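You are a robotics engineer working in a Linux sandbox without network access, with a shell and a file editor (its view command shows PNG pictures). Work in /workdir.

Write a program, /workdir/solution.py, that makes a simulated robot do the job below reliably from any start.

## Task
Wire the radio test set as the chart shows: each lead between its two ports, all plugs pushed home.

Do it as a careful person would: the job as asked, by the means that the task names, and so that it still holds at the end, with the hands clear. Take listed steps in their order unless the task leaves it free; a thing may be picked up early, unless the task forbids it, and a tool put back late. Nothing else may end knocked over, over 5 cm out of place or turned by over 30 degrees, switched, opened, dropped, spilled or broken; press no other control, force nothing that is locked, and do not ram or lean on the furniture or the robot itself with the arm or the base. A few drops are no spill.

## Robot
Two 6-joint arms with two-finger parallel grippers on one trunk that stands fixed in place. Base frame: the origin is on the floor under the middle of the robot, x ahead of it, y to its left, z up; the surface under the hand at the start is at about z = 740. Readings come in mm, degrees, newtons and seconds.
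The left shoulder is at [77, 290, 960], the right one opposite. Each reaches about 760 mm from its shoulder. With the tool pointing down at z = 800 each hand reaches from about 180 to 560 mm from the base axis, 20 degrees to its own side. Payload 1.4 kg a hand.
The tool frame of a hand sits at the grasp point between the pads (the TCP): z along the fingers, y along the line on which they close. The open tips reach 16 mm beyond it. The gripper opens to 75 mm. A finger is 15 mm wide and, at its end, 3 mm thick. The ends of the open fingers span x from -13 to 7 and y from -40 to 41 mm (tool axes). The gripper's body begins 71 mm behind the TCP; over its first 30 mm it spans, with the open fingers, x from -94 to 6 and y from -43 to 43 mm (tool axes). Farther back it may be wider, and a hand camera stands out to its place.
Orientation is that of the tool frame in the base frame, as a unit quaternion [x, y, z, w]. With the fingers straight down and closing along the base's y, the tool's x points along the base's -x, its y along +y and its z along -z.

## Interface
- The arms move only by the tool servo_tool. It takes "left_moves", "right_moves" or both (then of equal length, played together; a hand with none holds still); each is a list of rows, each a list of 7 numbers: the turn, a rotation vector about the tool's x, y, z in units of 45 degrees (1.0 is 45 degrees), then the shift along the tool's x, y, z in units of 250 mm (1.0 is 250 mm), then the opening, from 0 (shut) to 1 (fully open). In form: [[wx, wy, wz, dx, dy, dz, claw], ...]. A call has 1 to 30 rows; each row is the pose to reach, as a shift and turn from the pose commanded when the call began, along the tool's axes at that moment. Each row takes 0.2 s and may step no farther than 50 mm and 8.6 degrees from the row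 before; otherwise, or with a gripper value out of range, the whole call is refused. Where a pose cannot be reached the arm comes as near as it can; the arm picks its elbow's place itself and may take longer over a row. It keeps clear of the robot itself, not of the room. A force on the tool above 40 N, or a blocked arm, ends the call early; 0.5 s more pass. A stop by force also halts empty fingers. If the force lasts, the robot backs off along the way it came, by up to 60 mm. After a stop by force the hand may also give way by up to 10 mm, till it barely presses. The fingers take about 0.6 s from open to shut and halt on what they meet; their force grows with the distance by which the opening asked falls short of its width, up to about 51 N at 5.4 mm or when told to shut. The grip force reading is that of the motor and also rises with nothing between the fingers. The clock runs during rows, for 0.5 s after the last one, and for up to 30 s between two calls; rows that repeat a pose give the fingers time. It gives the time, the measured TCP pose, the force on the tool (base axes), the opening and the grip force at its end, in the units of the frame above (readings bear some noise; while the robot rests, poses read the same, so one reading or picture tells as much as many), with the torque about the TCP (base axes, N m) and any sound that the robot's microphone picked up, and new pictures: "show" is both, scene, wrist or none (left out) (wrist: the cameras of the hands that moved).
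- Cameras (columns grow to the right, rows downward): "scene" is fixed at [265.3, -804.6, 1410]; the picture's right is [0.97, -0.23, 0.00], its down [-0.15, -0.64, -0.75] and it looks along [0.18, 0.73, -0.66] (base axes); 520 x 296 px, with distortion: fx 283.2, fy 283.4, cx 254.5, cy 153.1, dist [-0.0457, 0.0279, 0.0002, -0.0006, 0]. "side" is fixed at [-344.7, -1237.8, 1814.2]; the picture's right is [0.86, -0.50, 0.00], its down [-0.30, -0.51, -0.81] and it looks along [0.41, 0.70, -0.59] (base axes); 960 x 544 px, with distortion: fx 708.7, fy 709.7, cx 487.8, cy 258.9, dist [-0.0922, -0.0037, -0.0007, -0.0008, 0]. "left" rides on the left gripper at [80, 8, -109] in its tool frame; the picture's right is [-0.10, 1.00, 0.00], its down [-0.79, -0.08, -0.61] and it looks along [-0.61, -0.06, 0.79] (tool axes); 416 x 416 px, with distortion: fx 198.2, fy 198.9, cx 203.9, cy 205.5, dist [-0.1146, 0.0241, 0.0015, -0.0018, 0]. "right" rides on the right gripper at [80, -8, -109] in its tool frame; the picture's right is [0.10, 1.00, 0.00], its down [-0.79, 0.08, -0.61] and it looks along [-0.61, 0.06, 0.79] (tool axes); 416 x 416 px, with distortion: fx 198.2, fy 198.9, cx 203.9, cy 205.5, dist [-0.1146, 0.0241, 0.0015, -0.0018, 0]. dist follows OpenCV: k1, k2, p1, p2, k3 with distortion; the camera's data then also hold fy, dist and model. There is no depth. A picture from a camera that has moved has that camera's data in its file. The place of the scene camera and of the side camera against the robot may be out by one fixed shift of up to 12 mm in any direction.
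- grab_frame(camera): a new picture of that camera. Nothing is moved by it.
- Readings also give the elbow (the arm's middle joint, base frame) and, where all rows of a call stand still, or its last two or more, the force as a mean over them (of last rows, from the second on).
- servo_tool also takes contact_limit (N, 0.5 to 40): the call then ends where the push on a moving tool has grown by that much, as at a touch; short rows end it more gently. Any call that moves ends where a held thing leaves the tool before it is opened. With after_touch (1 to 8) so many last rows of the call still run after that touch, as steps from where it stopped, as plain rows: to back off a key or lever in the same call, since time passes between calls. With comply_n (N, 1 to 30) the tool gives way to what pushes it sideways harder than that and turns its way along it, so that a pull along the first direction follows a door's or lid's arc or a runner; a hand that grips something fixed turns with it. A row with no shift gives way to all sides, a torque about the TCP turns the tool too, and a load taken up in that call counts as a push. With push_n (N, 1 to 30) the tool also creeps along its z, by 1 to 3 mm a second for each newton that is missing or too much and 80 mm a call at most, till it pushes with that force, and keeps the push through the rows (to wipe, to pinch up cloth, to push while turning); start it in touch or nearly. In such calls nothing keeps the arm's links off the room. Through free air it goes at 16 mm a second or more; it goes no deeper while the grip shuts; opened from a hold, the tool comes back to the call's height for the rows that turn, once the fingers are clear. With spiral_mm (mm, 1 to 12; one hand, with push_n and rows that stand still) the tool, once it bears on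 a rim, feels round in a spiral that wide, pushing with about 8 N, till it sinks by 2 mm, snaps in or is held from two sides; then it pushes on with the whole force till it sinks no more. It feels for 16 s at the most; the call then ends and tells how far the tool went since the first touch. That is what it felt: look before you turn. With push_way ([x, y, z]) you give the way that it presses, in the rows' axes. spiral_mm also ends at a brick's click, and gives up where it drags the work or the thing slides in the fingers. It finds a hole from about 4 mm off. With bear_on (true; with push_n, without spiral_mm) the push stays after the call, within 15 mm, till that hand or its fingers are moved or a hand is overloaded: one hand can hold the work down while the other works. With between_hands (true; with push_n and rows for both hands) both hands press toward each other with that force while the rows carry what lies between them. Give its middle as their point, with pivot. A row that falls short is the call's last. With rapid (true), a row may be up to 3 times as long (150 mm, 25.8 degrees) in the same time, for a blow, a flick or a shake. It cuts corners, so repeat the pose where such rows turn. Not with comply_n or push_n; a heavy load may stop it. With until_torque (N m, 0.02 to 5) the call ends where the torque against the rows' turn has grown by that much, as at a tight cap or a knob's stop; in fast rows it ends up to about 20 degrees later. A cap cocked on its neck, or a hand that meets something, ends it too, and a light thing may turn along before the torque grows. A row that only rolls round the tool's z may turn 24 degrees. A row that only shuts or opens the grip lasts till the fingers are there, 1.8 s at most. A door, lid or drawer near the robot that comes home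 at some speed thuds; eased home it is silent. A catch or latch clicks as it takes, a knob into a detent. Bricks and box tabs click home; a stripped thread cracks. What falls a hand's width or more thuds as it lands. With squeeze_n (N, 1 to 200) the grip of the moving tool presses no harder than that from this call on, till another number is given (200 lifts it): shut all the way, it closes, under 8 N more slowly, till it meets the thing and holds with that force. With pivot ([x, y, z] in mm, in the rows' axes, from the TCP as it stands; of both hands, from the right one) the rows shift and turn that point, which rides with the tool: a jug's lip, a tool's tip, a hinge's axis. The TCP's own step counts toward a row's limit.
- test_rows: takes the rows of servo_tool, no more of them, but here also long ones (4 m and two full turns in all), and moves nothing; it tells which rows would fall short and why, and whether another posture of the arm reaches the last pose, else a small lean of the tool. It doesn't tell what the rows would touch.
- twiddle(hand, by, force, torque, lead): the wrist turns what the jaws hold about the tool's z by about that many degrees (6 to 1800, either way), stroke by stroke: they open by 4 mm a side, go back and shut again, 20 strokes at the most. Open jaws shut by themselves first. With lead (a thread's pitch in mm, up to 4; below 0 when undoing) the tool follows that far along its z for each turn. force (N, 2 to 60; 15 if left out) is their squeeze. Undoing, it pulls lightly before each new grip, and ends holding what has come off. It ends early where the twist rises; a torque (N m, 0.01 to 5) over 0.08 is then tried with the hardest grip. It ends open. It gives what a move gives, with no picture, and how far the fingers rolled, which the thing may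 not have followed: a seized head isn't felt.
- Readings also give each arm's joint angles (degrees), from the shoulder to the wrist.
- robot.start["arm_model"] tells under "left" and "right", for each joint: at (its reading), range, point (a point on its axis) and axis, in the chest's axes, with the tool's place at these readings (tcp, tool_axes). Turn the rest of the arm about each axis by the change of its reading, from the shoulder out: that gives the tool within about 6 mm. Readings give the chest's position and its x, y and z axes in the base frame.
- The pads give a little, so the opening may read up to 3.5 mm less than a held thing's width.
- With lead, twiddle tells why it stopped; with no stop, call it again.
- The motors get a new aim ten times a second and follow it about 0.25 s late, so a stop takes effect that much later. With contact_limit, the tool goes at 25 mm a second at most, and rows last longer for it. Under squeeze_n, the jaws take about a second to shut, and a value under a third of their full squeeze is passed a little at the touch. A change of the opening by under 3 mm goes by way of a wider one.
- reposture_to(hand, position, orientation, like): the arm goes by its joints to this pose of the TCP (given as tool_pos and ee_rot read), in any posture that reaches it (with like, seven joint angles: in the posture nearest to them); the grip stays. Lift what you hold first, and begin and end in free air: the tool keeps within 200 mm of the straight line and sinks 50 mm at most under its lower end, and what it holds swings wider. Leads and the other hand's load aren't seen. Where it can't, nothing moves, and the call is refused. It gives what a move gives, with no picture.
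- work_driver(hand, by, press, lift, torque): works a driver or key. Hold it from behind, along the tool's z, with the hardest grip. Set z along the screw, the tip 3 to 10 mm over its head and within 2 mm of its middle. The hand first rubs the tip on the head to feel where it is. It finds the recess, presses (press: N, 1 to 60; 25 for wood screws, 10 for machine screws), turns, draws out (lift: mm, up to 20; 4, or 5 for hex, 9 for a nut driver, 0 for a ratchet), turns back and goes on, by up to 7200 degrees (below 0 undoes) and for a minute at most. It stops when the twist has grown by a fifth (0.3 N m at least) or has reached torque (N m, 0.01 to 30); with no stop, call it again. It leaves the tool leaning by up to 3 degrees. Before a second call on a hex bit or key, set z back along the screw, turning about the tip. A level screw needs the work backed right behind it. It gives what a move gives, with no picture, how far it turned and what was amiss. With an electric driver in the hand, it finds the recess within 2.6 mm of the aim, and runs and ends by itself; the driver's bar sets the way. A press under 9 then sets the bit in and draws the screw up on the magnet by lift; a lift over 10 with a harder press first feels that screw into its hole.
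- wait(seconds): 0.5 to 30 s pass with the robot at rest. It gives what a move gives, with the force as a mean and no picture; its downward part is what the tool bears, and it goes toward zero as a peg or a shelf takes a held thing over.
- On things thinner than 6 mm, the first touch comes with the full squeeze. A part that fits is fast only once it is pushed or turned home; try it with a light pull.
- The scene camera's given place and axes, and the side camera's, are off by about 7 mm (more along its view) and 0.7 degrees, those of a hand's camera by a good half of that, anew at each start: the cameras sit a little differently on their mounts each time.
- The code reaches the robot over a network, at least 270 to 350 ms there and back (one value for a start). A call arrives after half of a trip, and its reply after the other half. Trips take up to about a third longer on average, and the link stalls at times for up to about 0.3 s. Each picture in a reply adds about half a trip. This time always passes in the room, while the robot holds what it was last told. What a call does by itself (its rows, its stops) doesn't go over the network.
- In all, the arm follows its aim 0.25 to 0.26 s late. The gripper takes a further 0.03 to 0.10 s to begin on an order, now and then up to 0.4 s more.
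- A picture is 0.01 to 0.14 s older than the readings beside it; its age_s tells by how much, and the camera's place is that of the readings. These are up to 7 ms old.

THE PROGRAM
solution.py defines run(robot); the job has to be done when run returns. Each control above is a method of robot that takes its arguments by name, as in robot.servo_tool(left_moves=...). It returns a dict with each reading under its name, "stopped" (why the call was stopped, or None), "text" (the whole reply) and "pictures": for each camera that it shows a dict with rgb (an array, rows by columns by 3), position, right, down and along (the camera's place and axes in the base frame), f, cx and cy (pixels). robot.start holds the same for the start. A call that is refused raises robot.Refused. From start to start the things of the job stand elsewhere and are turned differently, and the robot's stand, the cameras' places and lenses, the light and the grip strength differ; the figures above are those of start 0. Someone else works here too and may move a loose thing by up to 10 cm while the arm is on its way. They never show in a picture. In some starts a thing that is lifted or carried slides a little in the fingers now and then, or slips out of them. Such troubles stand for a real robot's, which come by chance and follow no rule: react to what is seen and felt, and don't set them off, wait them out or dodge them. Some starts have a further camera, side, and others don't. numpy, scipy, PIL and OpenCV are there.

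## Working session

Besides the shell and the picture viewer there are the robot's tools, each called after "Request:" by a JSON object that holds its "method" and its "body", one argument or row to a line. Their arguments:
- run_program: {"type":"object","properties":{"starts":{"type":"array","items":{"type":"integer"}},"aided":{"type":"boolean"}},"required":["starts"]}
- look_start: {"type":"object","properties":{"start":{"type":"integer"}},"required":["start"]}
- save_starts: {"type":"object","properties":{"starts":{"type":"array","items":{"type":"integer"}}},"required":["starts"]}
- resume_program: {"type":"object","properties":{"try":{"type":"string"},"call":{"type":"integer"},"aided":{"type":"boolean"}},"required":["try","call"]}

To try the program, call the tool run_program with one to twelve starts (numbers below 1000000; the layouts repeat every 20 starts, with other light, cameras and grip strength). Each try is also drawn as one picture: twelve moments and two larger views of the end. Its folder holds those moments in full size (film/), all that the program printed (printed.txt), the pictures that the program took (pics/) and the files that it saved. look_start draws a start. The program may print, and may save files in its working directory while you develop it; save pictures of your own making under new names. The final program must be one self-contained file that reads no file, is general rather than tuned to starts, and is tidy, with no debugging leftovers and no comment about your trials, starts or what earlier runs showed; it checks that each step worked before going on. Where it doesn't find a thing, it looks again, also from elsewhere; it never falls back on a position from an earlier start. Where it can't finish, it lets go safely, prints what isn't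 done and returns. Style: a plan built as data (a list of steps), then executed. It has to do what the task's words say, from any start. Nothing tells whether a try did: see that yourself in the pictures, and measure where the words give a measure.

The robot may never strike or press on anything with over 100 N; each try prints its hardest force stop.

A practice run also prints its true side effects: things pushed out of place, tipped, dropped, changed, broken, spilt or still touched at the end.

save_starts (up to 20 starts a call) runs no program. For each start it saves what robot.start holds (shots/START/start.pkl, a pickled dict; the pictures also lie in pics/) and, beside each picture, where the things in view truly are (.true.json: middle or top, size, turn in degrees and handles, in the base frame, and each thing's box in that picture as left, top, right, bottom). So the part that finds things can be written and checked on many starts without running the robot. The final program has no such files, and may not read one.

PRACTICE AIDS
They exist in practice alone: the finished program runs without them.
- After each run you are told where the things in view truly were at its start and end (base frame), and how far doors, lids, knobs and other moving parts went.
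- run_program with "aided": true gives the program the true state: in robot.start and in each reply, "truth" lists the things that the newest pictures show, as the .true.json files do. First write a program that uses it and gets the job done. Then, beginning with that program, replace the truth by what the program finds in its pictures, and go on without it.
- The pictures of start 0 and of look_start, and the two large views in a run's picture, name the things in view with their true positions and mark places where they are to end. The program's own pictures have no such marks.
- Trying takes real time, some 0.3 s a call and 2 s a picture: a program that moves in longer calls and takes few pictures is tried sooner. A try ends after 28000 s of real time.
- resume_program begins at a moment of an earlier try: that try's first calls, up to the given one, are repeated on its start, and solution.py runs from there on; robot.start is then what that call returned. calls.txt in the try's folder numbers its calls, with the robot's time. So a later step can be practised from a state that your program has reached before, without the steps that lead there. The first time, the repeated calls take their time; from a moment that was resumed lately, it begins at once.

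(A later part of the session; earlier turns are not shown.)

```bash
cd /workdir; cat src/2_vision.py
```

```text
# ------------------------------------------------------------------ pictures


def camera_pose(picture):
    result = pose(picture["position"])
    axes = np.array([picture["right"], picture["down"], picture["along"]], float).T
    result[:3, :3] = Rotation.from_matrix(axes).as_matrix()
    return result


def sample(image, pixels):
    return cv2.remap(image, pixels.astype(np.float32), None, cv2.INTER_LINEAR, borderMode=cv2.BORDER_REPLICATE)


def widen(mask, radius):
    size = 2 * round(radius) + 1
    return cv2.dilate(mask.astype(np.float32), cv2.getStructuringElement(cv2.MORPH_ELLIPSE, (size, size)))


class View:
    """A picture of a hand camera, with its colours set right by the mat."""

    def __init__(self, picture):
        self.pose = camera_pose(picture)
        self.focal = np.array([picture["f"], picture["fy"]])
        self.centre = np.array([picture["cx"], picture["cy"]])
        self.dist = np.array(picture["dist"], float)
        rgb = picture["rgb"].astype(np.float32)
        self.gray = cv2.cvtColor(rgb, cv2.COLOR_RGB2GRAY)
        red, green, blue = rgb.transpose(2, 0, 1)
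        mat = rgb[(green > 1.15 * red) & (green > blue) & (green < 1.6 * blue) & (green > 70)]
        gain = COLOURS["mat"][0] / np.median(mat, axis=0) if len(mat) > 3000 else np.ones(3)
        self.rgb = rgb * gain.astype(np.float32)
        self.hand = self.units = self.misfit = None

    def project(self, points, camera=None):
        local = carry(inverse(self.pose if camera is None else camera), points)
        flat = local[..., :2] / np.maximum(local[..., 2:], 1e-3)
        flat *= np.minimum(1, 2.2 / (np.linalg.norm(flat, axis=-1, keepdims=True) + 1e-9))
        x, y = flat[..., 0], flat[..., 1]
        k1, k2, p1, p2, k3 = self.dist
        r = x * x + y * y
        bend = 1 + r * (k1 + r * (k2 + r * k3))
        return self.centre + self.focal * np.stack([x * bend + 2 * p1 * x * y + p2 * (r + 2 * x * x),
                                                    y * bend + p1 * (r + 2 * y * y) + 2 * p2 * x * y], -1)

    def on_level(self, pixels, z):
        """The points at height z that these pixels show (far away where they show none)."""
        flat = cv2.undistortPoints(((pixels - self.centre) / self.focal).reshape(-1, 1, 2), np.eye(3), self.dist)
        rays = np.c_[flat[:, 0], np.ones(len(flat))] @ self.pose[:3, :3].T
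        return self.pose[:3, 3] + rays * ((z - self.pose[2, 3]) / np.minimum(rays[:, 2], -1e-4))[:, None]

    def inside(self, pixels, margin):
        return ((pixels > margin) & (pixels < np.array(self.gray.shape[::-1]) - 1 - margin)).all(-1)

    def shows(self, points, margin=4):
        """Which points lie in the picture and not behind the hand."""
        pixels = self.project(points)
        return self.inside(pixels, margin) & (sample(self.hand, pixels[None])[0] < .1)

    def dots(self, points):
        return (self.project(np.array(points)) * 16).round().astype(np.int32)

    def silhouette(self, solids):
        """The pixels that some convex solids cover."""
        mask = np.zeros(self.gray.shape, np.float32)
        for solid in solids:
            solid = solid[carry(inverse(self.pose), solid)[:, 2] > 5]
            if len(solid):
                cv2.fillConvexPoly(mask, cv2.convexHull(self.dots(solid)), 1.0, shift=4)
        return mask

    def mark_hand(self, tool, opening):
        solids = PALM, *[(FINGER + [0, opening / 2, 0]) * [1, side, 1] for side in (1, -1)]
        self.hand = widen(self.silhouette([carry(self.pose @ tool, solid) for solid in solids]), 1.5)

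    def in_the_open(self, colour):
        """The likeness to a colour, where neither the hand nor a unit could be taken for it."""
        hidden = np.maximum(self.hand, self.units) if colour in GREYS else self.hand
        return self.likeness(colour) * (1 - hidden)

    def lead(self, colour):
        """The pixels that show a lead. Faint ones count where they join sure ones."""
        likeness = self.in_the_open(colour)
        sure = cv2.erode(likeness, np.ones((2, 2))) > .65
        for _ in range(0 if colour in GREYS else 12):
            sure = widen(sure, 1) * (likeness > .4)
        return widen(sure, 1)

    def compare(self, colour, dim, bright):
        """How light each pixel would be for this colour, and by how much it differs from it."""
        rgb = np.array(COLOURS[colour][0], np.float32)
        shade = np.clip(self.rgb @ rgb / (rgb @ rgb), dim, bright)
        return shade, np.linalg.norm(self.rgb - shade[..., None] * rgb, axis=-1)

    def sort_colours(self, light=None):
        """Compare the pixels with all colours, allowing for the shadows that the mat shows."""
        if light is None:
            shade, misfit = self.compare("mat", .2, 1)
            plain = (misfit < 2 + 14 * shade).astype(np.float32)
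            light = (cv2.GaussianBlur(shade * plain, (0, 0), 5) + .02) / (cv2.GaussianBlur(plain, (0, 0), 5) + .02)
        self.misfit = {name: self.compare(name, dim * light, bright)[1] + 3 for name, (_, dim, bright) in COLOURS.items()}

    def likeness(self, colour):
        """For each pixel, from 0 to 1, how surely it has this colour."""
        if self.misfit is None:
            self.sort_colours()
        own = self.misfit[colour]
        other = np.min([misfit for name, misfit in self.misfit.items() if name != colour], axis=0)
        return other ** 2 / (other ** 2 + own ** 2) * np.clip(2 - own / 40, 0, 1)


def peak_offset(before, at, after):
    """Where the top of the parabola through three samples lies."""
    return np.clip(.5 * (before - after) / np.minimum(before - 2 * at + after, -1e-6), -1, 1)


def find_edges(image, likeness, pixels, normals, reach):
    """Along each outward normal: how far it is to the edge of the thing, and how clear that is."""
    along = np.arange(-reach - 2, reach + 2.01, .5)
    lines = pixels[:, None] + normals[:, None] * along[:, None]
    colours, like = sample(image, lines), sample(likeness, lines)
    step = np.linalg.norm(colours[:, 5:-1] - colours[:, 1:-5], axis=2)
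    drop = np.clip(like[:, :-6] - like[:, 6:], 0, 1)
    along = along[3:-3]
    row = np.arange(len(pixels))
    best = (step * drop * np.exp(-.5 * (along / (reach + .5)) ** 2))[:, 1:-1].argmax(1) + 1
    offset = along[best] + .5 * peak_offset(step[row, best - 1], step[row, best], step[row, best + 1])
    return offset, np.minimum(step[row, best] / 50, 1) * drop[row, best]


def fit_edges(pixels_at, spread, normals, offsets, clearness, start):
    """The twist, a priori zero within spread, that lays the model's points on the edges found."""
    pixels, slope = slopes(pixels_at, start, TWIST_STEP)
    slope = np.einsum("ni,nij->nj", normals, slope)
    change = np.zeros(6)
    for tolerance in (2.0, 1.0, .5, .5):
        weight = clearness / (1 + ((offsets - slope @ change) / tolerance) ** 2) ** 2 / .6 ** 2
        knowledge = (slope.T * weight) @ slope + np.diag(spread ** -2.0)
        change = np.linalg.solve(knowledge, (slope.T * weight) @ offsets - start / spread ** 2)
    return start + change


def grid(reach):
    return np.stack(np.meshgrid(*[np.arange(-reach, reach + 1.0)] * 2), -1).reshape(-1, 2)


def best_shift(likeness, pixels, normals, reach):
    """The shift of an outline that best parts a colour from the rest, and how well it does."""
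    shifts = grid(reach)
    inner, outer = (sample(likeness, pixels + depth * normals + shifts[:, None]) for depth in (-1.3, 1.5))
    scores = (inner - outer).mean(1)
    return shifts[scores.argmax()], scores.max()


# ------------------------------------------------------------------ the fingers in the picture


def find_tool(views, nominal, opening):
    """The tool's pose in the camera's frame, from pictures with the fingers at one opening."""
    view = views[0]
    image = np.mean([each.rgb for each in views], axis=0)
    darkness = np.clip(1.5 - image.mean(2) / 100, 0, 1)
    stops = np.concatenate([k + (np.arange(n) + .5) / n for k, n in enumerate((14, 7, 3, 14))])

    def contour(stops):
        points = np.stack([np.interp(stops, range(5), axis) for axis in FINGERTIP_EDGE.T], -1)
        return np.vstack([(points + [0, opening / 2, 0]) * [1, side, 1] for side in (1, -1)])

    def pixels_at(twist, points=contour(stops)):
        return view.project(carry(nudge(twist) @ nominal, points), np.eye(4))

    def outline_at(twist):
        pixels = pixels_at(twist)
        normals = (pixels_at(twist, contour(stops + .01)) - pixels)[:, ::-1] * [1, -1]
        for finger in np.split(np.arange(len(pixels)), 2):
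            normals[finger] *= np.sign(((pixels[finger] - pixels[finger].mean(0)) * normals[finger]).sum())
        return pixels, normals / np.linalg.norm(normals, axis=1, keepdims=True)

    trials = [(best_shift(darkness, *outline_at([0, 0, depth, 0, 0, 0]), 16), depth) for depth in range(-20, 21, 2)]
    (shift, _), depth = max(trials, key=lambda trial: trial[0][1])
    twist = np.r_[shift * (nominal[2, 3] + 12 + depth) / view.focal, depth, 0, 0, 0]
    for _ in range(4):
        pixels, normals = outline_at(twist)
        twist = fit_edges(pixels_at, np.r_[5, 5, 10, .003, .003, .007], normals,
                          *find_edges(image, darkness, pixels, normals, 2), twist)
    return nudge(twist) @ nominal


# ------------------------------------------------------------------ the units' faces

FACE_TOP = 72   # the strip of a face that is drawn reaches this high


def letter_height(port):
    return LETTER_HEIGHT * (.92 if port == "MAIN" else 1)


def label_width(port):
    return letter_height(port) * sum(GLYPHS[letter][0] for letter in port)


def draw_face(unit):
    """Lettering and ports as lighter or darker than the face, at 2 pixels a millimetre."""
    letters, holes = np.zeros((2, FACE_TOP * 4, unit.width * 4), np.uint8)

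    def dots(points):
        return np.round(((np.array(points) * [1, -1] + [unit.width / 2, FACE_TOP]) * 4 - .5) * 16).astype(np.int32)

    for port in unit.ports:
        middle, size = -unit.offset(port), letter_height(port)
        left = middle - label_width(port) / 2
        label = np.zeros_like(letters)
        for letter in port:
            advance, strokes = GLYPHS[letter]
            strokes = [dots(np.array(stroke) * size + [left, LABEL_HEIGHT - size / 2]) for stroke in strokes]
            cv2.polylines(label, strokes, False, 255, round(.72 * size) - 1, cv2.LINE_AA, 4)
            left += size * advance
        rows = slice(*(round((FACE_TOP - LABEL_HEIGHT + side * size / 2) * 4) for side in (-1, 1)))
        letters[rows] |= label[rows]
        hole = [(-6.5, -4.7), (6.5, -4.7), (6.5, 4.7), (-6.5, 4.7)] if port == "LAN" else ring(0, 3.6, 16)[:, 1:]
        cv2.fillPoly(holes, [dots(np.array(hole) + [middle, PORT_HEIGHT])], 255, cv2.LINE_AA, 4)
    letters, holes = letters / np.float32(255), holes / np.float32(255)
    if unit.ink > 0:
        rims = cv2.dilate(holes, cv2.getStructuringElement(cv2.MORPH_ELLIPSE, (5, 5)))
        holes = .45 * cv2.erode(holes, np.ones((3, 3))) - .3 * rims
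    return cv2.resize(unit.ink * letters - holes, None, fx=.5, fy=.5, interpolation=cv2.INTER_AREA)


FACES = {name: draw_face(unit) for name, unit in UNITS.items()}


def face_pose(place):
    """The frame at the foot of a face's middle, x into the unit, from its x, y and yaw."""
    return pose((place[0], place[1], MAT_Z), place[2])


def on_face(left, up):
    return np.stack([0 * left, left, up], -1)


def search_face(view, name, xs, y, span, tilts):
    """Look widely for a unit: the match, its place, and two marks as (name, point, pixel)."""
    unit = UNITS[name]
    ink = np.log(cv2.GaussianBlur(view.gray, (0, 0), .6) + 25) * unit.ink
    ink = np.minimum(cv2.morphologyEx(ink, cv2.MORPH_TOPHAT, np.ones((11, 11), np.uint8)), .6)
    ink = cv2.GaussianBlur(ink * (1 - view.hand), (0, 0), 1)
    drawn = cv2.GaussianBlur(np.maximum(FACES[name] * unit.ink, 0), (0, 0), 4)
    drawn = cv2.resize(drawn, None, fx=.25, fy=.25, interpolation=cv2.INTER_AREA)[4:26, 6:-6]
    rows, columns = drawn.shape
    left, up = np.meshgrid(np.arange(columns + span - 1, -columns - span, -2.0), np.arange(61, -62, -2.0))
    best = (0, None, [])
    for x in xs:
        for yaw in range(-15, 16, 6):
            for tilt in tilts:
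                points = carry(pose((x, y, MAT_Z + 42), yaw, 0, tilt), on_face(left, up))
                pixels = view.project(points)
                matches = cv2.matchTemplate(sample(ink, pixels), drawn, cv2.TM_CCOEFF_NORMED)
                _, match, _, (j, i) = cv2.minMaxLoc(matches)
                if match > best[0]:
                    marks = [(name, np.array([0, columns - 1 - 2 * k, LABEL_HEIGHT - .3]), pixels[i + 5, j + k])
                             for k in (columns // 4, 3 * columns // 4)]
                    best = (match, [*points[i:i + rows, j:j + columns].mean((0, 1))[:2], yaw], marks)
    return best


def find_marks(view, name, face, reach):
    """The labels and open ports of a unit near where they are expected, as (name, point, pixel)."""
    unit = UNITS[name]
    marks = []
    for port in unit.ports:
        for up, wide, high in ((LABEL_HEIGHT, label_width(port) / 2 + 3, 9),
                               (PORT_HEIGHT, 10 if port == "LAN" else 7.5, 7.5)):
            point = np.array([0, unit.offset(port), up])
            corners = point + np.array([[0, a * (wide - 3), b * (high - 3)] for a in (-1, 0, 1) for b in (-1, 1)])
            pixels = view.project(carry(face, point + np.array([[0, 0, 0], [0, 1, 0], [0, 0, 1]])))
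            scale = np.linalg.norm(pixels[1:] - pixels[0], axis=1)
            if scale.min() < .3 or not view.shows(carry(face, corners)).all():
                continue
            j0, j1 = (round((unit.width / 2 - point[1] + side * wide) * 2) for side in (-1, 1))
            i0, i1 = (round((FACE_TOP - up + side * high) * 2) for side in (-1, 1))
            drawn = cv2.GaussianBlur(FACES[name], (0, 0), 1.6 / scale[0], sigmaY=1.6 / scale[1])[i0:i1, j0:j1]
            r = 2 * reach
            left, height = np.meshgrid(unit.width / 2 - (np.arange(j0 - r, j1 + r) + .5) / 2,
                                       FACE_TOP - (np.arange(i0 - r, i1 + r) + .5) / 2)
            seen = sample(view.gray, view.project(carry(face, on_face(left, height))))
            matches = cv2.matchTemplate(seen, drawn, cv2.TM_CCOEFF_NORMED)
            _, match, _, (j, i) = cv2.minMaxLoc(matches)
            if match > .78 and 0 < min(i, j) and max(i, j) < 2 * r:
                off = [0, j + peak_offset(*matches[i, j - 1:j + 2]) - r, i + peak_offset(*matches[i - 1:i + 2, j]) - r]
                marks.append((name, point, view.project(carry(face, point - np.array(off) / 2))))
    return marks


# ------------------------------------------------------------------ plugs


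def outline(view, shape, plug):
    """Points on a plug that lie on its outline, with their pixels and outward normals."""
    stub = np.vstack([ring(shape.boot[:, 0].min(), 2.3), ring(shape.boot[:, 0].min() - 5, 3.5)])
    hulls = []
    for solid in (shape.body, shape.boot, stub):
        pixels = view.project(carry(plug, solid))
        order = cv2.convexHull(pixels.astype(np.float32), returnPoints=False).ravel()
        order = np.r_[order, order[0]]
        sides = np.diff(pixels[order], axis=0)
        lengths = np.linalg.norm(sides, axis=1) + 1e-9
        hulls.append((solid[order], pixels[order], lengths, sides[:, ::-1] * [1, -1] / lengths[:, None]))
    parts = []
    for k, (corners, pixels, lengths, normals) in enumerate(hulls[:2]):
        ends = np.r_[0, np.cumsum(lengths)]
        stops = np.arange(.5, ends[-1], 1.0)
        both = np.stack([np.interp(stops, ends, axis) for axis in np.c_[corners, pixels].T], -1)
        both = np.c_[both, normals[np.searchsorted(ends, stops) - 1]]
        for _, other, _, outward in hulls[:k] + hulls[k + 1:]:
            beyond = (((both[:, 3:5] + both[:, 5:])[:, None] - other[:-1]) * outward).sum(-1).max(1)
            both = both[beyond > .3]
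        parts.append(both)
    return np.split(np.vstack(parts), [3, 5], axis=1)


def fit_plug(view, colour, guess, spread, reach=3, held=False):
    """A plug's pose near a guess (spread: mm and degrees in its own axes) and how well it fits."""
    shape, likeness = SHAPES[colour], view.likeness(colour)
    spread = np.r_[spread[:3], np.radians(spread[3:])]

    def visible(twist):
        points, pixels, normals = outline(view, shape, guess @ nudge(twist))
        keep = view.inside(pixels, 3)
        if not held or colour == "black":
            keep &= sample(view.hand, (pixels + 2 * normals)[None])[0] < .1
        return points[keep], pixels[keep], normals[keep], keep.mean()

    twist = np.zeros(6)
    for turn in range(5):
        points, pixels, normals, share = visible(twist)
        if share < (.2 if held else .5):
            return guess, 0.0
        if turn == 0:
            shift, _ = best_shift(likeness, pixels, normals, reach)
            edges = normals @ shift, np.ones(len(points))
        else:
            edges = find_edges(view.rgb, likeness, pixels, normals, 2)
        twist = fit_edges(lambda t: view.project(carry(guess @ nudge(t), points)), spread, normals, *edges, twist)
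    return guess @ nudge(twist), best_shift(likeness, pixels, normals, 0)[1]


ON_MAT = (15, 15, 1.0, 8, 4, 15)    # how freely a plug lying on the mat is fitted


def trace_cable(view, likeness, shape, plug):
    """Frames along a plug's cable, 10 mm apart, as far as it is seen."""
    frames = [plug @ pose((shape.boot[:, 0].min(), 0, -1))]
    turns = np.arange(-40, 41, 5)
    for _ in range(6):
        ways = [frames[-1] @ pose(yaw=turn) for turn in turns]
        pixels = view.project(np.array([carry(way, [(-x, 0, -1) for x in (4, 7, 10, 13)]) for way in ways]))
        scores = sample(likeness, pixels).mean(1) - np.abs(turns) / 400
        if scores.max() < .3:
            break
        frames.append(ways[scores.argmax()] @ pose((-10, 0, -1 if len(frames) < 4 else 0)))
    return frames


def find_plugs(view, colour, on_mat):
    """The plugs of a colour that lie on the mat, as (pose, fit)."""
    shape, likeness, mat = SHAPES[colour], view.in_the_open(colour), view.likeness("mat")
    thickness = cv2.distanceTransform((likeness > .4).astype(np.uint8), cv2.DIST_L2, 5)
    thickness = cv2.GaussianBlur(thickness, (0, 0), 1)
    pixels = np.argwhere((thickness == cv2.dilate(thickness, np.ones((7, 7)))) & (thickness > 1.8))[:, ::-1]
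    if not len(pixels):
        return []
    places = view.on_level(pixels.astype(float), PLUG_Z)
    ranges = np.linalg.norm(places - view.pose[:3, 3], axis=1)
    radii = thickness[pixels[:, 1], pixels[:, 0]] * carry(inverse(view.pose), places)[:, 2] / view.focal[0]
    found = []
    for place in places[(ranges < 430) & (radii > 3.2) & (radii < 13) & on_mat(places)]:
        ground = sample(mat, view.project(place + ring(0, 28, 24)[:, ::-1])[None]).mean()
        if ground < .2 or any(np.linalg.norm(plug[:3, 3] - place) < 12 for plug, _ in found):
            continue
        trials = []
        for yaw in range(-180, 180, 15):
            _, edge, normals = outline(view, shape, pose(place, yaw))
            shift, fit = best_shift(likeness, edge, normals, 5)
            trials.append((fit, yaw, view.project(place) + shift))
        best = max(trials, key=lambda trial: trial[0])
        if best[0] < .3:
            continue
        reverse = max((trial for trial in trials if np.cos(np.radians(trial[1] - best[1])) < -.8), key=lambda t: t[0])
        ways = [fit_plug(view, colour, pose(view.on_level(middle, PLUG_Z)[0], yaw), ON_MAT, 1)
                for _, yaw, middle in (best, reverse)]
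        plug, fit = max(ways, key=lambda way: way[1] + .04 * len(trace_cable(view, likeness, shape, way[0])))
        if fit > .33 and all(gap(plug, other) > 12 for other, _ in found):
            found.append((plug, fit))
    return found


class Surroundings:
    """What lies about a loose plug, as seen from above, with the leads that hang from ports."""

    def __init__(self, view, colour, plug, strung=()):
        self.view, self.plug = view, plug
        shape, own = SHAPES[colour], view.in_the_open(colour)
        scale = view.focal[0] / carry(inverse(view.pose), plug[:3, 3])[2]
        self.cable = trace_cable(view, own, shape, plug)
        body = view.silhouette([carry(plug, solid) for solid in (shape.body, shape.boot)])
        nose = widen(view.silhouette([carry(plug, shape.nose)]), 1)
        lead = np.maximum(body, nose)
        spine = view.dots([plug[:3, 3], *[frame[:3, 3] for frame in self.cable]])
        cv2.polylines(lead, [spine], False, 1.0, max(1, round(4.5 * scale)), shift=4)
        self.leads = {other: view.lead(other) * (1 - widen(lead if other in GREYS else nose, 1))
                      for other in CHART if other != colour}
        things = (view.likeness("mat") < .35) * (1 - np.max([widen(lead, 1), view.hand, view.units], axis=0))
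        things = cv2.morphologyEx(things, cv2.MORPH_OPEN, np.ones((2, 2)))
        self.low = np.max([things, *self.leads.values()], axis=0)
        self.foreign = self.low * (1 - widen(own > .5, 1))
        thick = cv2.distanceTransform(things.astype(np.uint8), cv2.DIST_L2, 5) > 5.5 * scale
        across = np.max(list(self.leads.values()), axis=0) * cv2.erode(body, np.ones((5, 5)))
        self.tall = self.low * np.maximum(widen(thick, 8 * scale), widen(across, 20 * scale))
        self.hanging = np.max([0 * things, *[self.leads[other] for other in strung if other != colour]], axis=0)
        nameless = self.foreign * (1 - np.max(list(self.leads.values()), axis=0))
        for _ in range(15):
            self.hanging = np.maximum(self.hanging, widen(self.hanging, 1) * nameless)

    def area(self, things, frame, back, front, width, *heights):
        """How many square millimetres of a rectangle are taken by things, on average over some heights."""
        xs, ys = np.meshgrid(np.arange(back, front + .1, 1.5), np.linspace(-width / 2, width / 2, int(width / 1.5)))
        flat = carry(frame, np.stack([xs, ys, 0 * xs], -1).reshape(-1, 3))
        points = np.vstack([flat * [1, 1, 0] + [0, 0, MAT_Z + height] for height in heights])
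        return 2.25 * sample(things, self.view.project(points)[None]).sum() / len(heights)

    def unseen(self, frame):
        """The share of a plug's place that the picture doesn't show."""
        return 1 - self.view.shows(carry(frame, box((-30, 0, 25), (-18, 0, 18), (0,)))).mean()
```

```bash
cd /workdir; cat src/3_arm.py
```

```text
# ------------------------------------------------------------------ where things and hands really are

JOINTS = [0, 1, 3, 4, 5, 6]
# An arm's errors, usual value and spread: joint zeros, sag under gravity and gear play (rad),
# the hand against its wrist and the arm's foot against the floor (mm and rad).
ERROR_USUAL = np.r_[np.zeros(6), np.radians([.3, .3, 2.5, .8]), np.radians([-.13, -.11, -.05]),
                    np.zeros(6), 0, 0, -3, np.radians([.2, -1.1])]
ERROR_SPREAD = np.r_[np.radians([1, 1, 1, 2.5, 2, 1.5]), np.radians([.7, .5, 1, 1]), np.radians([.05] * 3),
                     6, 3, 8, np.radians([1, 1, 2]), 12, 4, 5, np.radians([.4, .5])]
WOBBLE = np.r_[.5, .5, .35, np.radians([.15] * 3)]    # what these leave unexplained in one picture


class Scene:
    """A running estimate of the two arms' errors and the three units' places."""

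    def __init__(self):
        n = len(ERROR_USUAL)
        self.slot = {"left": slice(0, n), "right": slice(n, 2 * n)}
        self.slot.update({name: slice(2 * n + 3 * k, 2 * n + 3 * k + 3) for k, name in enumerate(UNITS)})
        self.state = np.r_[ERROR_USUAL, ERROR_USUAL, np.zeros(9)]
        self.knowledge = np.diag(np.r_[ERROR_SPREAD, ERROR_SPREAD, [30, 30, 5] * 3] ** -2.0)
        self.found = []
        self.plugged = set()
        self.popped = False     # whether a plug was heard to come out

    def face(self, name):
        return face_pose(self.state[self.slot[name]])

    def port(self, port):
        name, label = port
        return self.face(name) @ pose((0, UNITS[name].offset(label), PORT_HEIGHT))

    def room(self, points):
        """How far points lie in front of the row of units."""
        room = np.full(len(points), 1000.0)
        for name in self.found:
            local = carry(inverse(self.face(name)), points)
            room = np.minimum(room, np.maximum(-local[:, 0], np.abs(local[:, 1]) - UNITS[name].width / 2))
        return room

    def on_mat(self, points):
        x, y, _ = carry(inverse(self.expected("switch")), points).T
        return (self.room(points) > 3) & (points[:, 0] > 150) & (x < 70) & (np.abs(y) < 650)

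    def mark_units(self, view):
        slices = [carry(self.face(name), edges(box((x, x + 50), (-unit.width / 2, unit.width / 2), (1, unit.height))))
                  for name, unit in UNITS.items() if name in self.found for x in (0, 50, 100)]
        view.units = view.silhouette(slices)

    def clearance(self, points):
        """How far points keep from the units and from the plugs in them."""
        least = 1000.0
        for name in self.found:
            unit, local = UNITS[name], carry(inverse(self.face(name)), points)
            boxes = [((0, -unit.width / 2, 0), (260, unit.width / 2, unit.height)), *unit.fittings]
            boxes += [((-45, unit.offset(label) - 8, 22), (0, unit.offset(label) + 8, 39))
                      for label in unit.ports if (name, label) in self.plugged]
            for low, high in boxes:
                beyond = np.maximum(np.array(low) - local, local - np.array(high))
                least = min(least, (np.linalg.norm(np.maximum(beyond, 0), axis=1)
                                    + np.minimum(beyond.max(1), 0)).min())
        return least

    def loosen(self, name, spread):
        """Allow for a unit having shifted by about so many millimetres."""
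        doubt, slot = np.linalg.inv(self.knowledge), self.slot[name]
        doubt[slot, slot] += np.diag([spread, spread, spread / 4]) ** 2
        self.knowledge = np.linalg.inv(doubt)

    def explain(self, view, marks, noise):
        """The state, its certainty and the hand's wobble that go best with these marks."""
        arm, n = view.arm, len(self.state)
        start = np.r_[self.state, np.zeros(6)]
        prior = np.diag(np.r_[np.zeros(n), WOBBLE ** -2.0])
        prior[:n, :n] = self.knowledge
        names = np.array([name for name, _, _ in marks])
        points, seen = (np.array([mark[k] for mark in marks]) for k in (1, 2))
        own = self.slot[arm.side]
        state = start.copy()
        for tolerance in (30, 3, 1, .6):
            def camera_at(errors):
                return arm.camera(view.joints, view.slack, errors) @ nudge(state[n:])

            camera = camera_at(state[own])
            _, by_error = slopes(lambda e: twist_of(inverse(camera) @ camera_at(e)), state[own], ERROR_SPREAD / 1e3)
            slope, misses = np.zeros((len(marks), 2, n + 6)), np.zeros((len(marks), 2))
            for name in set(names):
                mine, slot = names == name, self.slot[name]
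                pixels, by = slopes(lambda v: view.project(carry(face_pose(v[6:]), points[mine]), camera @ nudge(v[:6])),
                                    np.r_[np.zeros(6), state[slot]], np.r_[TWIST_STEP, .01, .01, .01])
                misses[mine] = seen[mine] - pixels
                slope[mine, :, own], slope[mine, :, slot], slope[mine, :, n:] = \
                    by[..., :6] @ by_error, by[..., 6:], by[..., :6]
            weight = np.repeat(1 / (1 + (misses ** 2).sum(1) / (4 * noise * tolerance) ** 2) ** 2, 2) / noise ** 2
            slope = slope.reshape(-1, n + 6)
            knowledge = prior + (slope.T * weight) @ slope
            state += np.linalg.solve(knowledge, (slope.T * weight) @ misses.ravel() + prior @ (start - state))
        view.pose = camera_at(state[own])
        view.agreeing = list(names[np.linalg.norm(misses, axis=1) < 3 * noise])
        knowledge = knowledge[:n, :n] - knowledge[:n, n:] @ np.linalg.solve(knowledge[n:, n:], knowledge[n:, :n])
        return state[:n], knowledge, state[n:]

    def expected(self, name):
        """Where a unit's face should be, going by what has been found."""
        known = name if name in self.found else self.found[0]
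        return self.face(known) @ pose((0, UNITS[name].beside - UNITS[known].beside, 0))

    def search(self, view, name, widely):
        """Look for a unit all over the picture or about its place in the row."""
        if widely:
            xs, y, span = range(400, 660, 14), UNITS[name].beside - 20, 220
        else:
            x, y, _ = self.expected(name)[:3, 3]
            xs, span = x + np.arange(-42, 43, 14), 46
            ends = view.project(carry(self.expected(name), [(0, -70, 42), (0, 70, 42)]))
            if not view.inside(ends, 5).all() or np.linalg.norm(ends[0] - ends[1]) < 75:
                return
        tilts = [0] if view.arm.placed else np.arange(-7.5, 8, 2.5)
        match, place, marks = search_face(view, name, xs, y, span, tilts)
        if match < (.8 if widely else .65):
            return
        before = self.state.copy(), self.knowledge, list(self.found)
        if name not in self.found:
            self.state[self.slot[name]] = place
            self.found.append(name)
        self.state, self.knowledge, _ = self.explain(view, marks, 2.5)
        if len(find_marks(view, name, self.face(name), 7)) >= len(UNITS[name].ports) + 1:
            view.arm.placed = True
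        else:
            self.state, self.knowledge, self.found = before
            view.arm.predict(view)

    def learn(self, view, reaches):
        """Set the view's pose right by the lettering in it, and keep what that teaches."""
        learnt = None
        for reach in reaches:
            marks = [mark for name in self.found for mark in find_marks(view, name, self.face(name), reach)]
            if len(marks) >= 2:
                learnt = self.explain(view, marks, .25)
        if len(view.agreeing) >= 2:
            self.state, self.knowledge, view.arm.wobble = learnt
        else:
            view.arm.predict(view)


# ------------------------------------------------------------------ the arms

FRICTION = np.radians([.3, .95, .75, .8, .65, .5])      # by how much a joint trails its command
STIFFNESS = np.array([80, 80, 80, 10, 10, 10]) * 1e3    # N mm per radian
GEAR_PLAY = np.radians(.12)


def line(start, end, pace, turn=6.0):
    """Poses along the straight way, at most so many millimetres and degrees apart."""
    twist = twist_of(inverse(start) @ end)
    count = int(np.ceil(max(np.linalg.norm(twist[:3]) / pace, np.degrees(np.linalg.norm(twist[3:])) / turn, .01)))
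    return [start @ nudge(twist * (k + 1) / count) for k in range(count)]


class Arm:
    """One arm. Goals and the tool's pose are true ones; joints and commands are as it reads them."""

    def __init__(self, robot, side, scene):
        self.robot, self.side, self.scene = robot, side, scene
        start = robot.start
        model = start["arm_model"][side]
        chest = pose(start["chest position"])
        chest[:3, :3] = Rotation.from_matrix(np.array(start["chest axes"]).T).as_matrix()
        self.points = carry(chest, np.array(model["point"])[JOINTS])
        self.axes = np.array(model["axis"])[JOINTS] @ chest[:3, :3].T
        self.axes /= np.linalg.norm(self.axes, axis=1, keepdims=True)
        self.limits = np.radians(model["range"])[JOINTS]
        self.command = self.home = np.radians(model["at"])[JOINTS]
        self.home_tool = self.read_pose(start)
        self.mount = inverse(self.home_tool) @ camera_pose(start["pictures"][side])
        self.tool_in_camera = inverse(self.mount)
        self.friction = FRICTION
        self.bias = self.usual_bias = np.zeros(6)   # by how much the joints rest beside their commands
        self.slack = np.zeros(6)
        self.wobble = np.zeros(6)
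        self.placed = False
        self.claw = 75.0
        self.read(start)

    def read_pose(self, reply):
        result = pose(reply[f"{self.side}_tool_pos"])
        result[:3, :3] = Rotation.from_quat(reply[f"{self.side}_ee_rot"]).as_matrix()
        return result

    def read(self, reply):
        self.reply = reply
        angles = np.radians(reply[f"{self.side}_joint angles"])[JOINTS]
        self.joints = self.invert(self.nominal, self.read_pose(reply), angles)
        self.opening = reply[f"{self.side}_grip_width"]
        self.force = np.array(reply.get(f"{self.side}_mean force", reply[f"{self.side}_wrist_force"]))

    # -- kinematics

    def chain(self, joints):
        """The tool's pose as the arm reckons it, and each joint's axis and a point on it."""
        frame, axes, points = np.eye(4), [], []
        for axis, point, angle in zip(self.axes, self.points, joints - self.home):
            axes.append(frame[:3, :3] @ axis)
            points.append(carry(frame, point))
            turn = np.eye(4)
            turn[:3, :3] = cv2.Rodrigues(axis * angle)[0]
            turn[:3, 3] = point - turn[:3, :3] @ point
            frame = frame @ turn
        return frame @ self.home_tool, np.array(axes), np.array(points)

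    def nominal(self, joints):
        return self.chain(joints)[0]

    def camera(self, joints, slack, errors):
        zeros, sag, play, hand, foot = np.split(errors, [6, 10, 13, 19])
        tool, axes, points = self.chain(joints)
        weight = carry(tool, (-45, 0, -150))
        loads = np.array([(weight + points[2] + points[3]) / 3, (weight + points[3]) / 2, weight, weight])
        arms = loads - points[1:5]
        true = joints + zeros
        true[1:5] += sag * (arms[:, 0] * axes[1:5, 1] - arms[:, 1] * axes[1:5, 0]) / 300
        true[[0, 4, 5]] += play * slack[[0, 4, 5]]
        stand = pose(self.points[0]) @ nudge(np.r_[foot, 0]) @ pose(-self.points[0])
        return stand @ self.nominal(true) @ nudge(hand) @ self.mount

    def true(self, joints):
        errors = self.scene.state[self.scene.slot[self.side]]
        return self.camera(joints, self.slack, errors) @ nudge(self.wobble) @ self.tool_in_camera

    @property
    def tool(self):
        return self.true(self.joints)

    def invert(self, forward, goal, joints):
        for _ in range(25):
            tool = forward(joints)
            miss = np.r_[goal[:3, 3] - tool[:3, 3], twist_of(goal @ inverse(tool))[3:]]
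            if np.abs(miss / TWIST_STEP).max() < 1:
                break
            _, axes, points = self.chain(joints)
            slope = np.c_[np.cross(axes, tool[:3, 3] - points) / 300, axes].T
            step = np.linalg.solve(slope.T @ slope + 1e-4 * np.eye(6), slope.T @ (miss / [300, 300, 300, 1, 1, 1]))
            joints = joints + step * min(1, .5 / np.abs(step).max())
        return joints

    def margin(self, goal):
        """How many degrees the joints keep from their limits at a goal; below 0 it is out of reach."""
        wrist = carry(goal, (-45, 0, -240)) - self.points[0]
        swing = np.arctan2(wrist[1], wrist[0])
        joints = np.array([-swing, .4, 2, 0, np.pi / 2, np.radians(heading(goal @ hand_pose())) - swing])
        joints[5] = (joints[5] + np.pi) % (2 * np.pi) - np.pi
        joints = self.invert(self.true, goal, joints)
        if gap(self.true(joints), goal) > 1:
            return -100.0
        limits = self.limits + np.radians([[50, -75], [60, 0], [18, 0], [0, 0], [0, 0], [0, 0]])
        return np.degrees(min((joints - limits[:, 0]).min(), (limits[:, 1] - joints).min()))

    # -- motion

    def send(self, commands, **options):
        """Command these joint angles, a row each. Tells whether the arm went through them all."""
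        poses = [self.nominal(self.command)]
        for command in commands:
            poses += line(poses[-1], self.nominal(command), 48, 8.3)
        self.heard = ""
        while True:
            rows = [twist_of(inverse(poses[0]) @ each) for each in poses[1:31]]
            rows = [[*map(float, np.r_[row[3:] / np.radians(45), row[:3] / 250]), self.claw / 75] for row in rows]
            poses = poses[len(rows):]
            self.read(self.robot.servo_tool(**{f"{self.side}_moves": rows}, **(options if len(poses) == 1 else {})))
            self.heard += str(self.reply.get("heard", ""))
            self.scene.popped |= "pop" in self.heard
            if self.reply["stopped"] or "out of reach" in self.reply["text"]:
                self.command = self.joints
                return False
            if len(poses) == 1:
                self.command = commands[-1]
                return True

    def follow(self, goals, rest=2, pushes=None, touch=False, **options):
        """Pass through goals, leading each joint by its friction and by what it yields to a push."""
        path = [self.joints]
        for goal in goals:
            path.append(self.invert(self.true, goal, path[-1]))
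        far = np.abs(path[-1] - path[0]).max() > .15
        if far:
            self.bias = self.usual_bias
        lead = before = np.clip(self.command - self.joints - self.bias, -self.friction, self.friction)
        slack, commands = self.slack, []
        for k, (joints, step) in enumerate(zip(path[1:], np.diff(path, axis=0))):
            lead = np.clip(lead + 12 * step, -self.friction, self.friction)
            slack = np.clip(slack + step / GEAR_PLAY, -1, 1)
            commands.append(joints + self.bias + lead)
            if pushes is not None:
                tool, axes, points = self.chain(joints)
                commands[-1] += np.cross(axes, tool[:3, 3] - points) @ pushes[k] / STIFFNESS
        whole = self.send(commands + commands[-1:] * rest, **options)
        moved = self.joints - path[0]
        self.slack = np.where(np.abs(moved) > 4 * GEAR_PLAY, slack, np.clip(self.slack + moved / GEAR_PLAY, -1, 1))
        if whole and rest > 1 and not touch and np.abs(path[-1] - self.joints).max() < .035:
            self.learn_friction(path[-1] - self.joints, lead, far | (lead * before < 0))
        return whole

    def learn_friction(self, short, lead, turned):
        """Learn from how far the joints fell short at the end of a free move."""
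        driven = np.where(np.abs(lead) > .9 * self.friction, np.sign(lead), 0)
        lag = short * driven * turned
        self.friction = np.clip(self.friction + np.where(lag > 0, .1, .18) * lag, .5 * FRICTION, 2 * FRICTION)
        trail = self.command - self.joints - self.bias
        self.bias = self.bias + trail - np.where(driven, driven * self.friction, np.clip(trail, -self.friction, self.friction))
        self.usual_bias = .85 * self.usual_bias + .15 * self.bias

    def move(self, *goals, pace=32.0, **options):
        """Go straight from goal to goal, and ease into the last."""
        poses = [self.tool]
        for goal in goals:
            poses += line(poses[-1], goal, pace)
        last = twist_of(inverse(poses[-1]) @ poses[-2])
        easing = [poses[-1] @ nudge(last * share) for share in (.4, .12)] if gap(*poses[-2:]) > 5 else []
        return self.follow(poses[1:-1] + easing + poses[-1:], **options)

    def creep(self, goal, point, pace=5.0, **options):
        """Bring a point of the tool to its goal near by, sparing joints that would have to turn back."""
        wanted = self.invert(self.true, goal, self.joints) - self.joints
        tool, axes, points = self.chain(self.joints)
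        effect = np.c_[np.cross(axes, carry(tool, point) - points), 50 * axes].T
        trail = (self.command - self.joints - self.bias) / self.friction
        plans = []
        for moving in product((0, 1), repeat=6):
            step = np.linalg.lstsq(effect * moving, effect @ wanted, rcond=None)[0]
            doubt = np.where(np.sign(step) * trail > .9, .08, .45) * self.friction * moving
            plans.append((np.sum((effect @ (step - wanted)) ** 2) + np.sum((effect * doubt) ** 2), step))
        step = min(plans, key=lambda plan: plan[0])[1]
        count = int(np.linalg.norm(effect @ step) / pace) + 1
        return self.follow([self.true(self.joints + step * (k + 1) / count) for k in range(count)], **options)

    def settle(self, goal, point, tolerance, pace=5.0):
        """Creep on till a point of the tool is within a tolerance (ahead, to the left, up) of its goal."""
        for _ in range(4):
            if (np.abs(self.miss(goal, point)) < tolerance).all() or not self.creep(goal, point, pace):
                break

    def miss(self, goal, point):
        """By how much a point of the tool is off its goal: ahead, to the left and up."""
        return (carry(self.tool, point) - carry(goal, point)) @ pose(yaw=heading(goal @ hand_pose()))[:3, :3]

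    def grip(self, opening):
        self.claw = float(opening)
        return self.send([self.command] * 2)

    # -- sight

    def picture(self):
        if self.side not in self.reply.get("pictures", {}):
            self.send([self.command], show="wrist")
        view = View(self.reply["pictures"][self.side])
        view.joints = self.invert(self.nominal, view.pose @ inverse(self.mount), self.joints)
        view.arm, view.slack, view.opening = self, self.slack, self.opening
        return view

    def predict(self, view):
        """Give a view the pose that the readings lead one to expect."""
        self.wobble = np.zeros(6)
        view.pose = self.camera(view.joints, view.slack, self.scene.state[self.scene.slot[self.side]])
        view.mark_hand(self.tool_in_camera, view.opening)
        view.agreeing = []

    def look(self):
        """The newest picture, with its true pose."""
        view = self.picture()
        self.predict(view)
        self.scene.learn(view, (6,))
        self.scene.mark_units(view)
        return view
```

```bash
cd /workdir; sed -n 1,290p src/4_job.py
```

```text
# ------------------------------------------------------------------ ways to take a plug

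WORK_LEAN = 48.0    # with this lean the camera clears the mat and the fingers clear a unit's face
WORK = hand_pose((-14, 0, 9.6), 0, WORK_LEAN)   # the hand on a plug that it is to plug in
FINGERTIP = (0, 0, 16)
FINGER_SIDE = np.array([(x, 0, z) for z in range(16, -36, -1) for x in np.linspace(-6 - .75 * (16 - z), 6, 12)])
SAG = (8, 28)       # the heights between which a lead hangs from its ports
SPRING = 48.0       # by so many degrees at most a cable turns its plug back when that is let go


@dataclass(frozen=True)
class Grip:
    name: tuple
    spot: np.ndarray    # the place taken, in the plug's frame
    hand: np.ndarray    # the hand's pose in the plug's frame
    width: float        # of what it takes
    span: tuple         # from where to where about the spot the fingers would catch a hanging lead
    cost: float

    @property
    def final(self):
        return self.name == ("work",)


def grips(around):
    """The ways to take a plug, each with a cost for its awkwardness and for what is in the fingers' way."""
    to_plug = inverse(around.plug)
    spots = [(f"body {x}", pose((x, 0, 0)), 16, abs(x)) for x in (0, 7, -7)] + [("boot", pose((-18, 0, 0)), 7, 30)]
    for k, frame in enumerate(around.cable[1:]):
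        frame = to_plug @ frame
        spots.append((f"cable {k}", pose((*frame[:2, 3], 0), heading(frame)), 4.5, 40 + 6 * k))
    ways = [(("work",), pose((-2, 0, 0)), WORK_LEAN, 16, 0, 0)]
    ways += [((name, lean, turn, rise), frame @ pose(yaw=turn), lean, width, rise,
              45 + cost + abs(lean - 15) / 3 + turn / 9 + 5 * rise)
             for name, frame, width, cost in spots for lean in (4, 18, 33, 48) for turn in (0, 180)
             for rise in ((0, 3.5) if width == 16 and lean < 20 else (0,))]
    found = []
    for name, spot, lean, width, rise, cost in ways:
        hand = hand_pose(lean=lean) @ pose((0, 0, -16))
        xs, _, zs = carry(hand, FINGER_SIDE).T
        low, tall, span = ((xs[zs < zs.min() + top].min() - 3, xs[zs < zs.min() + top].max() + 3) for top in (4, 16, 28))
        if name == ("work",):
            span = (-16, 32)    # a lead over the nose would be carried along
        frame = around.plug @ spot
        cost += 3 * (around.area(around.low, frame, *low, width + 18, 3) * (.1 if rise else 1)
                     + around.area(around.tall, frame, *tall, width + 20, 12)
                     + around.area(around.hanging, frame, *span, width + 24, *SAG))
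        hand = shifted(spot @ hand, (0, 0, MAT_Z + 1.4 + rise - PLUG_Z - zs.min()))
        found.append(Grip(name, spot, hand, width, span, cost))
    return found


def level(plug):
    return pose((*plug[:2, 3], PLUG_Z), heading(plug))


def wrapped(angle):
    return (angle + 180) % 360 - 180


def hover(hand):
    return shifted(hand @ pose((0, 0, -8)), (0, 0, 30))


# ------------------------------------------------------------------ the work

IN_REACH = 8.0      # degrees that the joints must keep from their limits
AIMS = ((0, 5), (0, 6), (2.2, 6), (-2.2, 6))    # where to feel for a port: to its left and above it
PUSHES = (15, 21)   # newtons
GRASPS = 7          # for one plug, before the others get their turn
ROUNDS = 5


class Job:
    """The steps of the work. Each tells whether it went well."""

    def __init__(self, robot):
        self.scene = Scene()
        self.arms = {side: Arm(robot, side, self.scene) for side in ("left", "right")}
        self.parked = set()
        self.loose = {colour: [] for colour in CHART}   # where loose plugs were last seen
        self.crowding = Counter()   # how much the second lead lies in the way of the first one's plugs

    # -- getting about

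    def clearance(self, hand):
        return self.scene.clearance(carry(hand, HAND))

    def can_go(self, arm, hand, clearance=8.0):
        """Whether a hand keeps clear of the units and the robot's stand there, and gets there."""
        points = carry(hand, HAND)
        return arm.placed and self.scene.clearance(points) > clearance and \
            not ((points[:, 0] < 172) & (points[:, 2] < 900)).any() and arm.margin(hand) > IN_REACH

    def arms_for(self, y):
        """The arms, the nearer first; the one at work is preferred."""
        return sorted(self.arms.values(), key=lambda arm: abs(arm.points[0, 1] - y) + 120 * (arm.side in self.parked))

    def arms_at(self, colour, port):
        """The arms that can plug into a port."""
        seat = self.seat(colour, port)
        return [arm for arm in self.arms_for(seat[1, 3]) if arm.placed and
                all(arm.margin(seat @ pose((x, 0, 0), 0, tilt) @ WORK) > IN_REACH + 6 for x, tilt in ((8, 0), (-30, 9)))]

    def seat(self, colour, port):
        return self.scene.port(port) @ pose((-SHAPES[colour].shoulder, 0, 0))

    def travel(self, arm, goal, **options):
        """Move the empty hand, over the units if need be and with the other arm out of the way."""
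        for other in self.arms:
            if other != arm.side:
                self.park(other)
        self.parked.discard(arm.side)
        return arm.move(*self.route(arm.tool, goal), **options)

    def route(self, start, goal):
        needed = min(12, self.clearance(start) - 1, self.clearance(goal) - 1)
        for lift in (None, 0, 30, 70, 120):
            way = [start, goal]
            if lift is not None:
                z = max(start[2, 3], goal[2, 3]) + lift
                way[1:1] = [shifted(end, (-.3 * (z - end[2, 3]), 0, z - end[2, 3])) for end in way if z > end[2, 3]]
            if all(self.clearance(hand) > needed for a, b in zip(way, way[1:]) for hand in line(a, b, 12)):
                break
        return way[1:]

    def park(self, side):
        arm = self.arms[side]
        rest = hand_pose((310, np.sign(arm.points[0, 1]) * 470, 960), 0, 10)
        for _ in range(2):
            if side not in self.parked:
                arm.move(*self.route(arm.tool, rest), rest=0)
                if gap(arm.tool, rest) < 60:
                    self.parked.add(side)
        return side in self.parked

    def look_down(self, spot, heights=(825, 890)):
        """A view from above of a spot on the mat, or None if no hand gets there."""
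        for back, lean in ((5, 5), (45, 15), (-45, 0), (100, 30)):
            for z in heights:
                hand = hand_pose((spot[0] - back, spot[1], z + lean), 0, lean)
                for arm in self.arms_for(spot[1]):
                    if self.can_go(arm, hand):
                        arm.claw = JAW
                        self.travel(arm, hand, show="wrist")
                        return arm.look()
        return None

    # -- finding things

    def survey(self, side):
        """Find the units, and from them and its own fingers where this hand truly is."""
        arm, scene, out = self.arms[side], self.scene, 1 if side == "left" else -1
        wanted = {"switch", "analyser" if out > 0 else "chamber"}
        views = []
        for x, y, z, yaw in ((370, 170, 850, 0), (370, 350, 850, -15), (370, 10, 850, 10),
                             (350, 90, 880, 0), (380, 260, 830, -25), (350, 430, 880, 0), (350, -60, 880, 0)):
            if len(views) >= 3 and arm.placed and wanted <= set(scene.found):
                break
            self.travel(arm, hand_pose((x, out * y - 20, z), out * yaw, 40), rest=3, show="wrist")
            views.append(arm.picture())
            if len(views) == 3:
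                arm.tool_in_camera = find_tool(views, arm.tool_in_camera, arm.opening)
            for view in views if len(views) >= 3 else []:
                if view.hand is None or len(view.agreeing) < 2:
                    arm.predict(view)
                    for name in UNITS:
                        if not arm.placed or name not in scene.found:
                            scene.search(view, name, not scene.found)
                    if arm.placed:
                        scene.learn(view, (7, 4))
        note(arm, "survey", side, [len(view.agreeing) for view in views], scene.found, scene.state[-9:])  # dev
        return arm.placed and wanted <= set(scene.found)

    def take_stock(self):
        """Note the loose plugs, and which leads lie in the way of which."""
        for y in (-320, -100, 100, 320):
            view = self.look_down(carry(self.scene.face("switch"), (-115, y, 0)), (875, 830))
            for colour in CHART if view else ():
                for plug in self.sightings(view, colour, .55):
                    if len(self.loose[colour]) < 2 and all(gap(plug, other) > 25 for other in self.loose[colour]):
                        self.loose[colour].append(plug)
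                        around = Surroundings(view, colour, plug)
                        for other, mask in around.leads.items():
                            self.crowding[colour, other] += min(around.area(mask, plug, -15, 10, 36, 3) / 40, 1)
        note(None, "stock", {c: [brief(p) for p in self.loose[c]] for c in CHART}, {k: round(v, 1) for k, v in self.crowding.items() if v > .1})  # dev
        return all(len(plugs) == 2 for plugs in self.loose.values())

    def sightings(self, view, colour, least):
        """The loose plugs of a lead in a view, the surest first."""
        seats = [self.seat(colour, port) for port in CHART[colour] if port in self.scene.plugged]
        found = sorted(find_plugs(view, colour, self.scene.on_mat), key=lambda each: -each[1])
        view.fits = [round(float(fit), 2) for _, fit in found]  # dev
        return [level(plug) for plug, fit in found if fit > least and
                all(gap(plug, seat) < 470 and np.linalg.norm(view.project(plug[:3, 3]) - view.project(seat[:3, 3])) > 10
                    for seat in seats)][:2 - len(seats)]

    def pick_out(self, colour, port):
        """Of a lead's loose plugs, the one that goes to this port without crossing the cable."""
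        outer = max if port == CHART[colour][0] else min
        return outer(self.loose[colour], key=lambda plug: plug[1, 3], default=None)

    def locate(self, colour, port):
        """Find the plug for a port and what lies about it, searching the mat if it is not where it was."""
        seats = [self.seat(colour, end)[:3, 3] for end in CHART[colour] if end in self.scene.plugged]
        middle = np.mean([self.scene.port(end)[:3, 3] for end in CHART[colour]], axis=0) - (100, 0, 0)
        spots = [carry(self.scene.face("switch"), (x, y, 0)) for x in (-70, -190) for y in range(-480, 481, 160)]
        spots = sorted((spot for spot in spots if all(np.linalg.norm(spot - seat) < 430 for seat in seats)),
                       key=lambda spot: np.linalg.norm(spot - middle))
        strung = [lead for lead, ends in CHART.items() if self.scene.plugged & set(ends)]
        for tries in range(len(spots) + 3):
            plug = self.pick_out(colour, port)
            if plug is None and not spots:
                break
            spot = spots.pop(0) if plug is None else plug[:3, 3]
            view = self.look_down(spot, (825, 890) if plug is not None else (875, 830))
            seen = self.sightings(view, colour, .45 if tries < 3 else .33) if view else []
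            unseen = [old for old in self.loose[colour]
                      if np.linalg.norm(old[:2, 3] - spot[:2]) > 130 and all(gap(old, new) > 45 for new in seen)]
            self.loose[colour] = (seen + unseen)[:2 - len(seats)]
            plug = self.pick_out(colour, port)
            view and note(view.arm, "locate", len(view.agreeing), view.fits, [brief(p) for p in self.loose[colour]])  # dev
            if any(plug is new for new in seen) and (np.linalg.norm(plug[:2, 3] - spot[:2]) < 50 or tries > 3):
                return Surroundings(view, colour, plug, strung)
        return None

    # -- taking a plug and laying it down

    def choose_grip(self, around, colour, port, penalty):
        """The best arm and grip, and the place to move the plug to if it can't be plugged in at once."""
        plugging = self.arms_at(colour, port)
        choices, places = [], None
        for grip in sorted(grips(around), key=lambda grip: grip.cost + penalty(grip)):
            cost, hand = grip.cost + penalty(grip), around.plug @ grip.hand
            if len(choices) >= 10 or any(choice[0] <= cost for choice in choices):
                break
            arm = next((arm for arm in (plugging if grip.final else self.arms_for(hand[1, 3]))
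                        if self.can_go(arm, hand, 3) and self.can_go(arm, hover(hand), 3)), None)
            if arm and grip.final:
                choices.append((cost, arm, grip, None))
            elif arm:
                places = places or self.clear_places(around, colour, port, plugging)
                ways = [(cost + more + self.hindrance(around, grip, place), place) for more, place in places]
                for total, place in sorted(ways, key=lambda way: way[0]):
                    if self.can_carry(arm, grip, around.plug, place):
                        choices.append((total, arm, grip, place))
                        break
        return min(choices, key=lambda choice: choice[0], default=None)

    def clear_places(self, around, colour, port, plugging):
        """Places near by, with their costs, where a plug would come to lie free and handy for plugging in."""
        plug, target = around.plug, self.scene.port(port)
        tether = [self.scene.port(end) for end in CHART[colour] if end in self.scene.plugged]
        anchor = carry(around.cable[-1], (10 * len(around.cable) - 80, 0, 0))
        turn = wrapped(heading(target) - heading(plug))
        places = []
        for shift, share in product(grid(6) * 18, (0, 1, 1.5) if abs(turn) > 25 else (0,)):
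            place = pose(plug[:3, 3] + (*shift, 0), heading(plug) + np.clip(share * turn, -130, 130))
            if self.scene.room(place[None, :3, 3])[0] < 55 or place[0, 3] < 290 or \
                    any(gap(place, end) > max(300, gap(plug, end)) for end in tether):
                continue
            pull = place[:2, 3] - anchor[:2]
            spring = wrapped(np.degrees(np.arctan2(pull[1], pull[0])) - heading(place))
            rest = place @ pose(yaw=np.clip(spring, -SPRING, SPRING))
            cost = around.area(around.foreign, rest, -25, 20, 46, 3) + around.area(around.hanging, rest, -26, 38, 52, *SAG)
            cost += 60 * around.unseen(rest) + .25 * np.linalg.norm(shift) + .05 * gap(place, target) + 4 * share
            cost += .4 * abs(wrapped(heading(rest) - heading(target))) + .5 * max(0, 70 - np.linalg.norm(pull))
            places.append((cost, place, rest))
        handy, others = [], []
        for cost, place, rest in sorted(places, key=lambda each: each[0])[:150]:
            if len(handy) < 30:
                ready = any(self.can_go(arm, rest @ WORK, 8) for arm in plugging)
                (handy if ready else others).append((cost + 200 * (not ready), place))
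        return handy + others[:15]

    @staticmethod
    def hindrance(around, grip, place):
        """How much the fingers would brush on the way to a place: they must not drag a hanging lead."""
        return sum(around.area(around.hanging, each @ grip.spot, *grip.span, grip.width + 18, *SAG)
                   + .1 * around.area(around.tall, each, -20, 25, 24, 12) for each in line(around.plug, place, 15, 40))

    def can_carry(self, arm, grip, plug, place):
        return self.can_go(arm, place @ grip.hand, 3) and all(
            self.scene.clearance(np.vstack([carry(each @ grip.hand, HAND), carry(each, (27, 0, 0))])) > 2
            for each in line(plug, place, 15, 20))

    def take(self, arm, colour, plug, grip):
        """Close the fingers on a plug. Gives its pose in the tool's frame, or None with the hand clear."""
        arm.claw = grip.width + 10
        self.travel(arm, hover(plug @ grip.hand), show="wrist")
```

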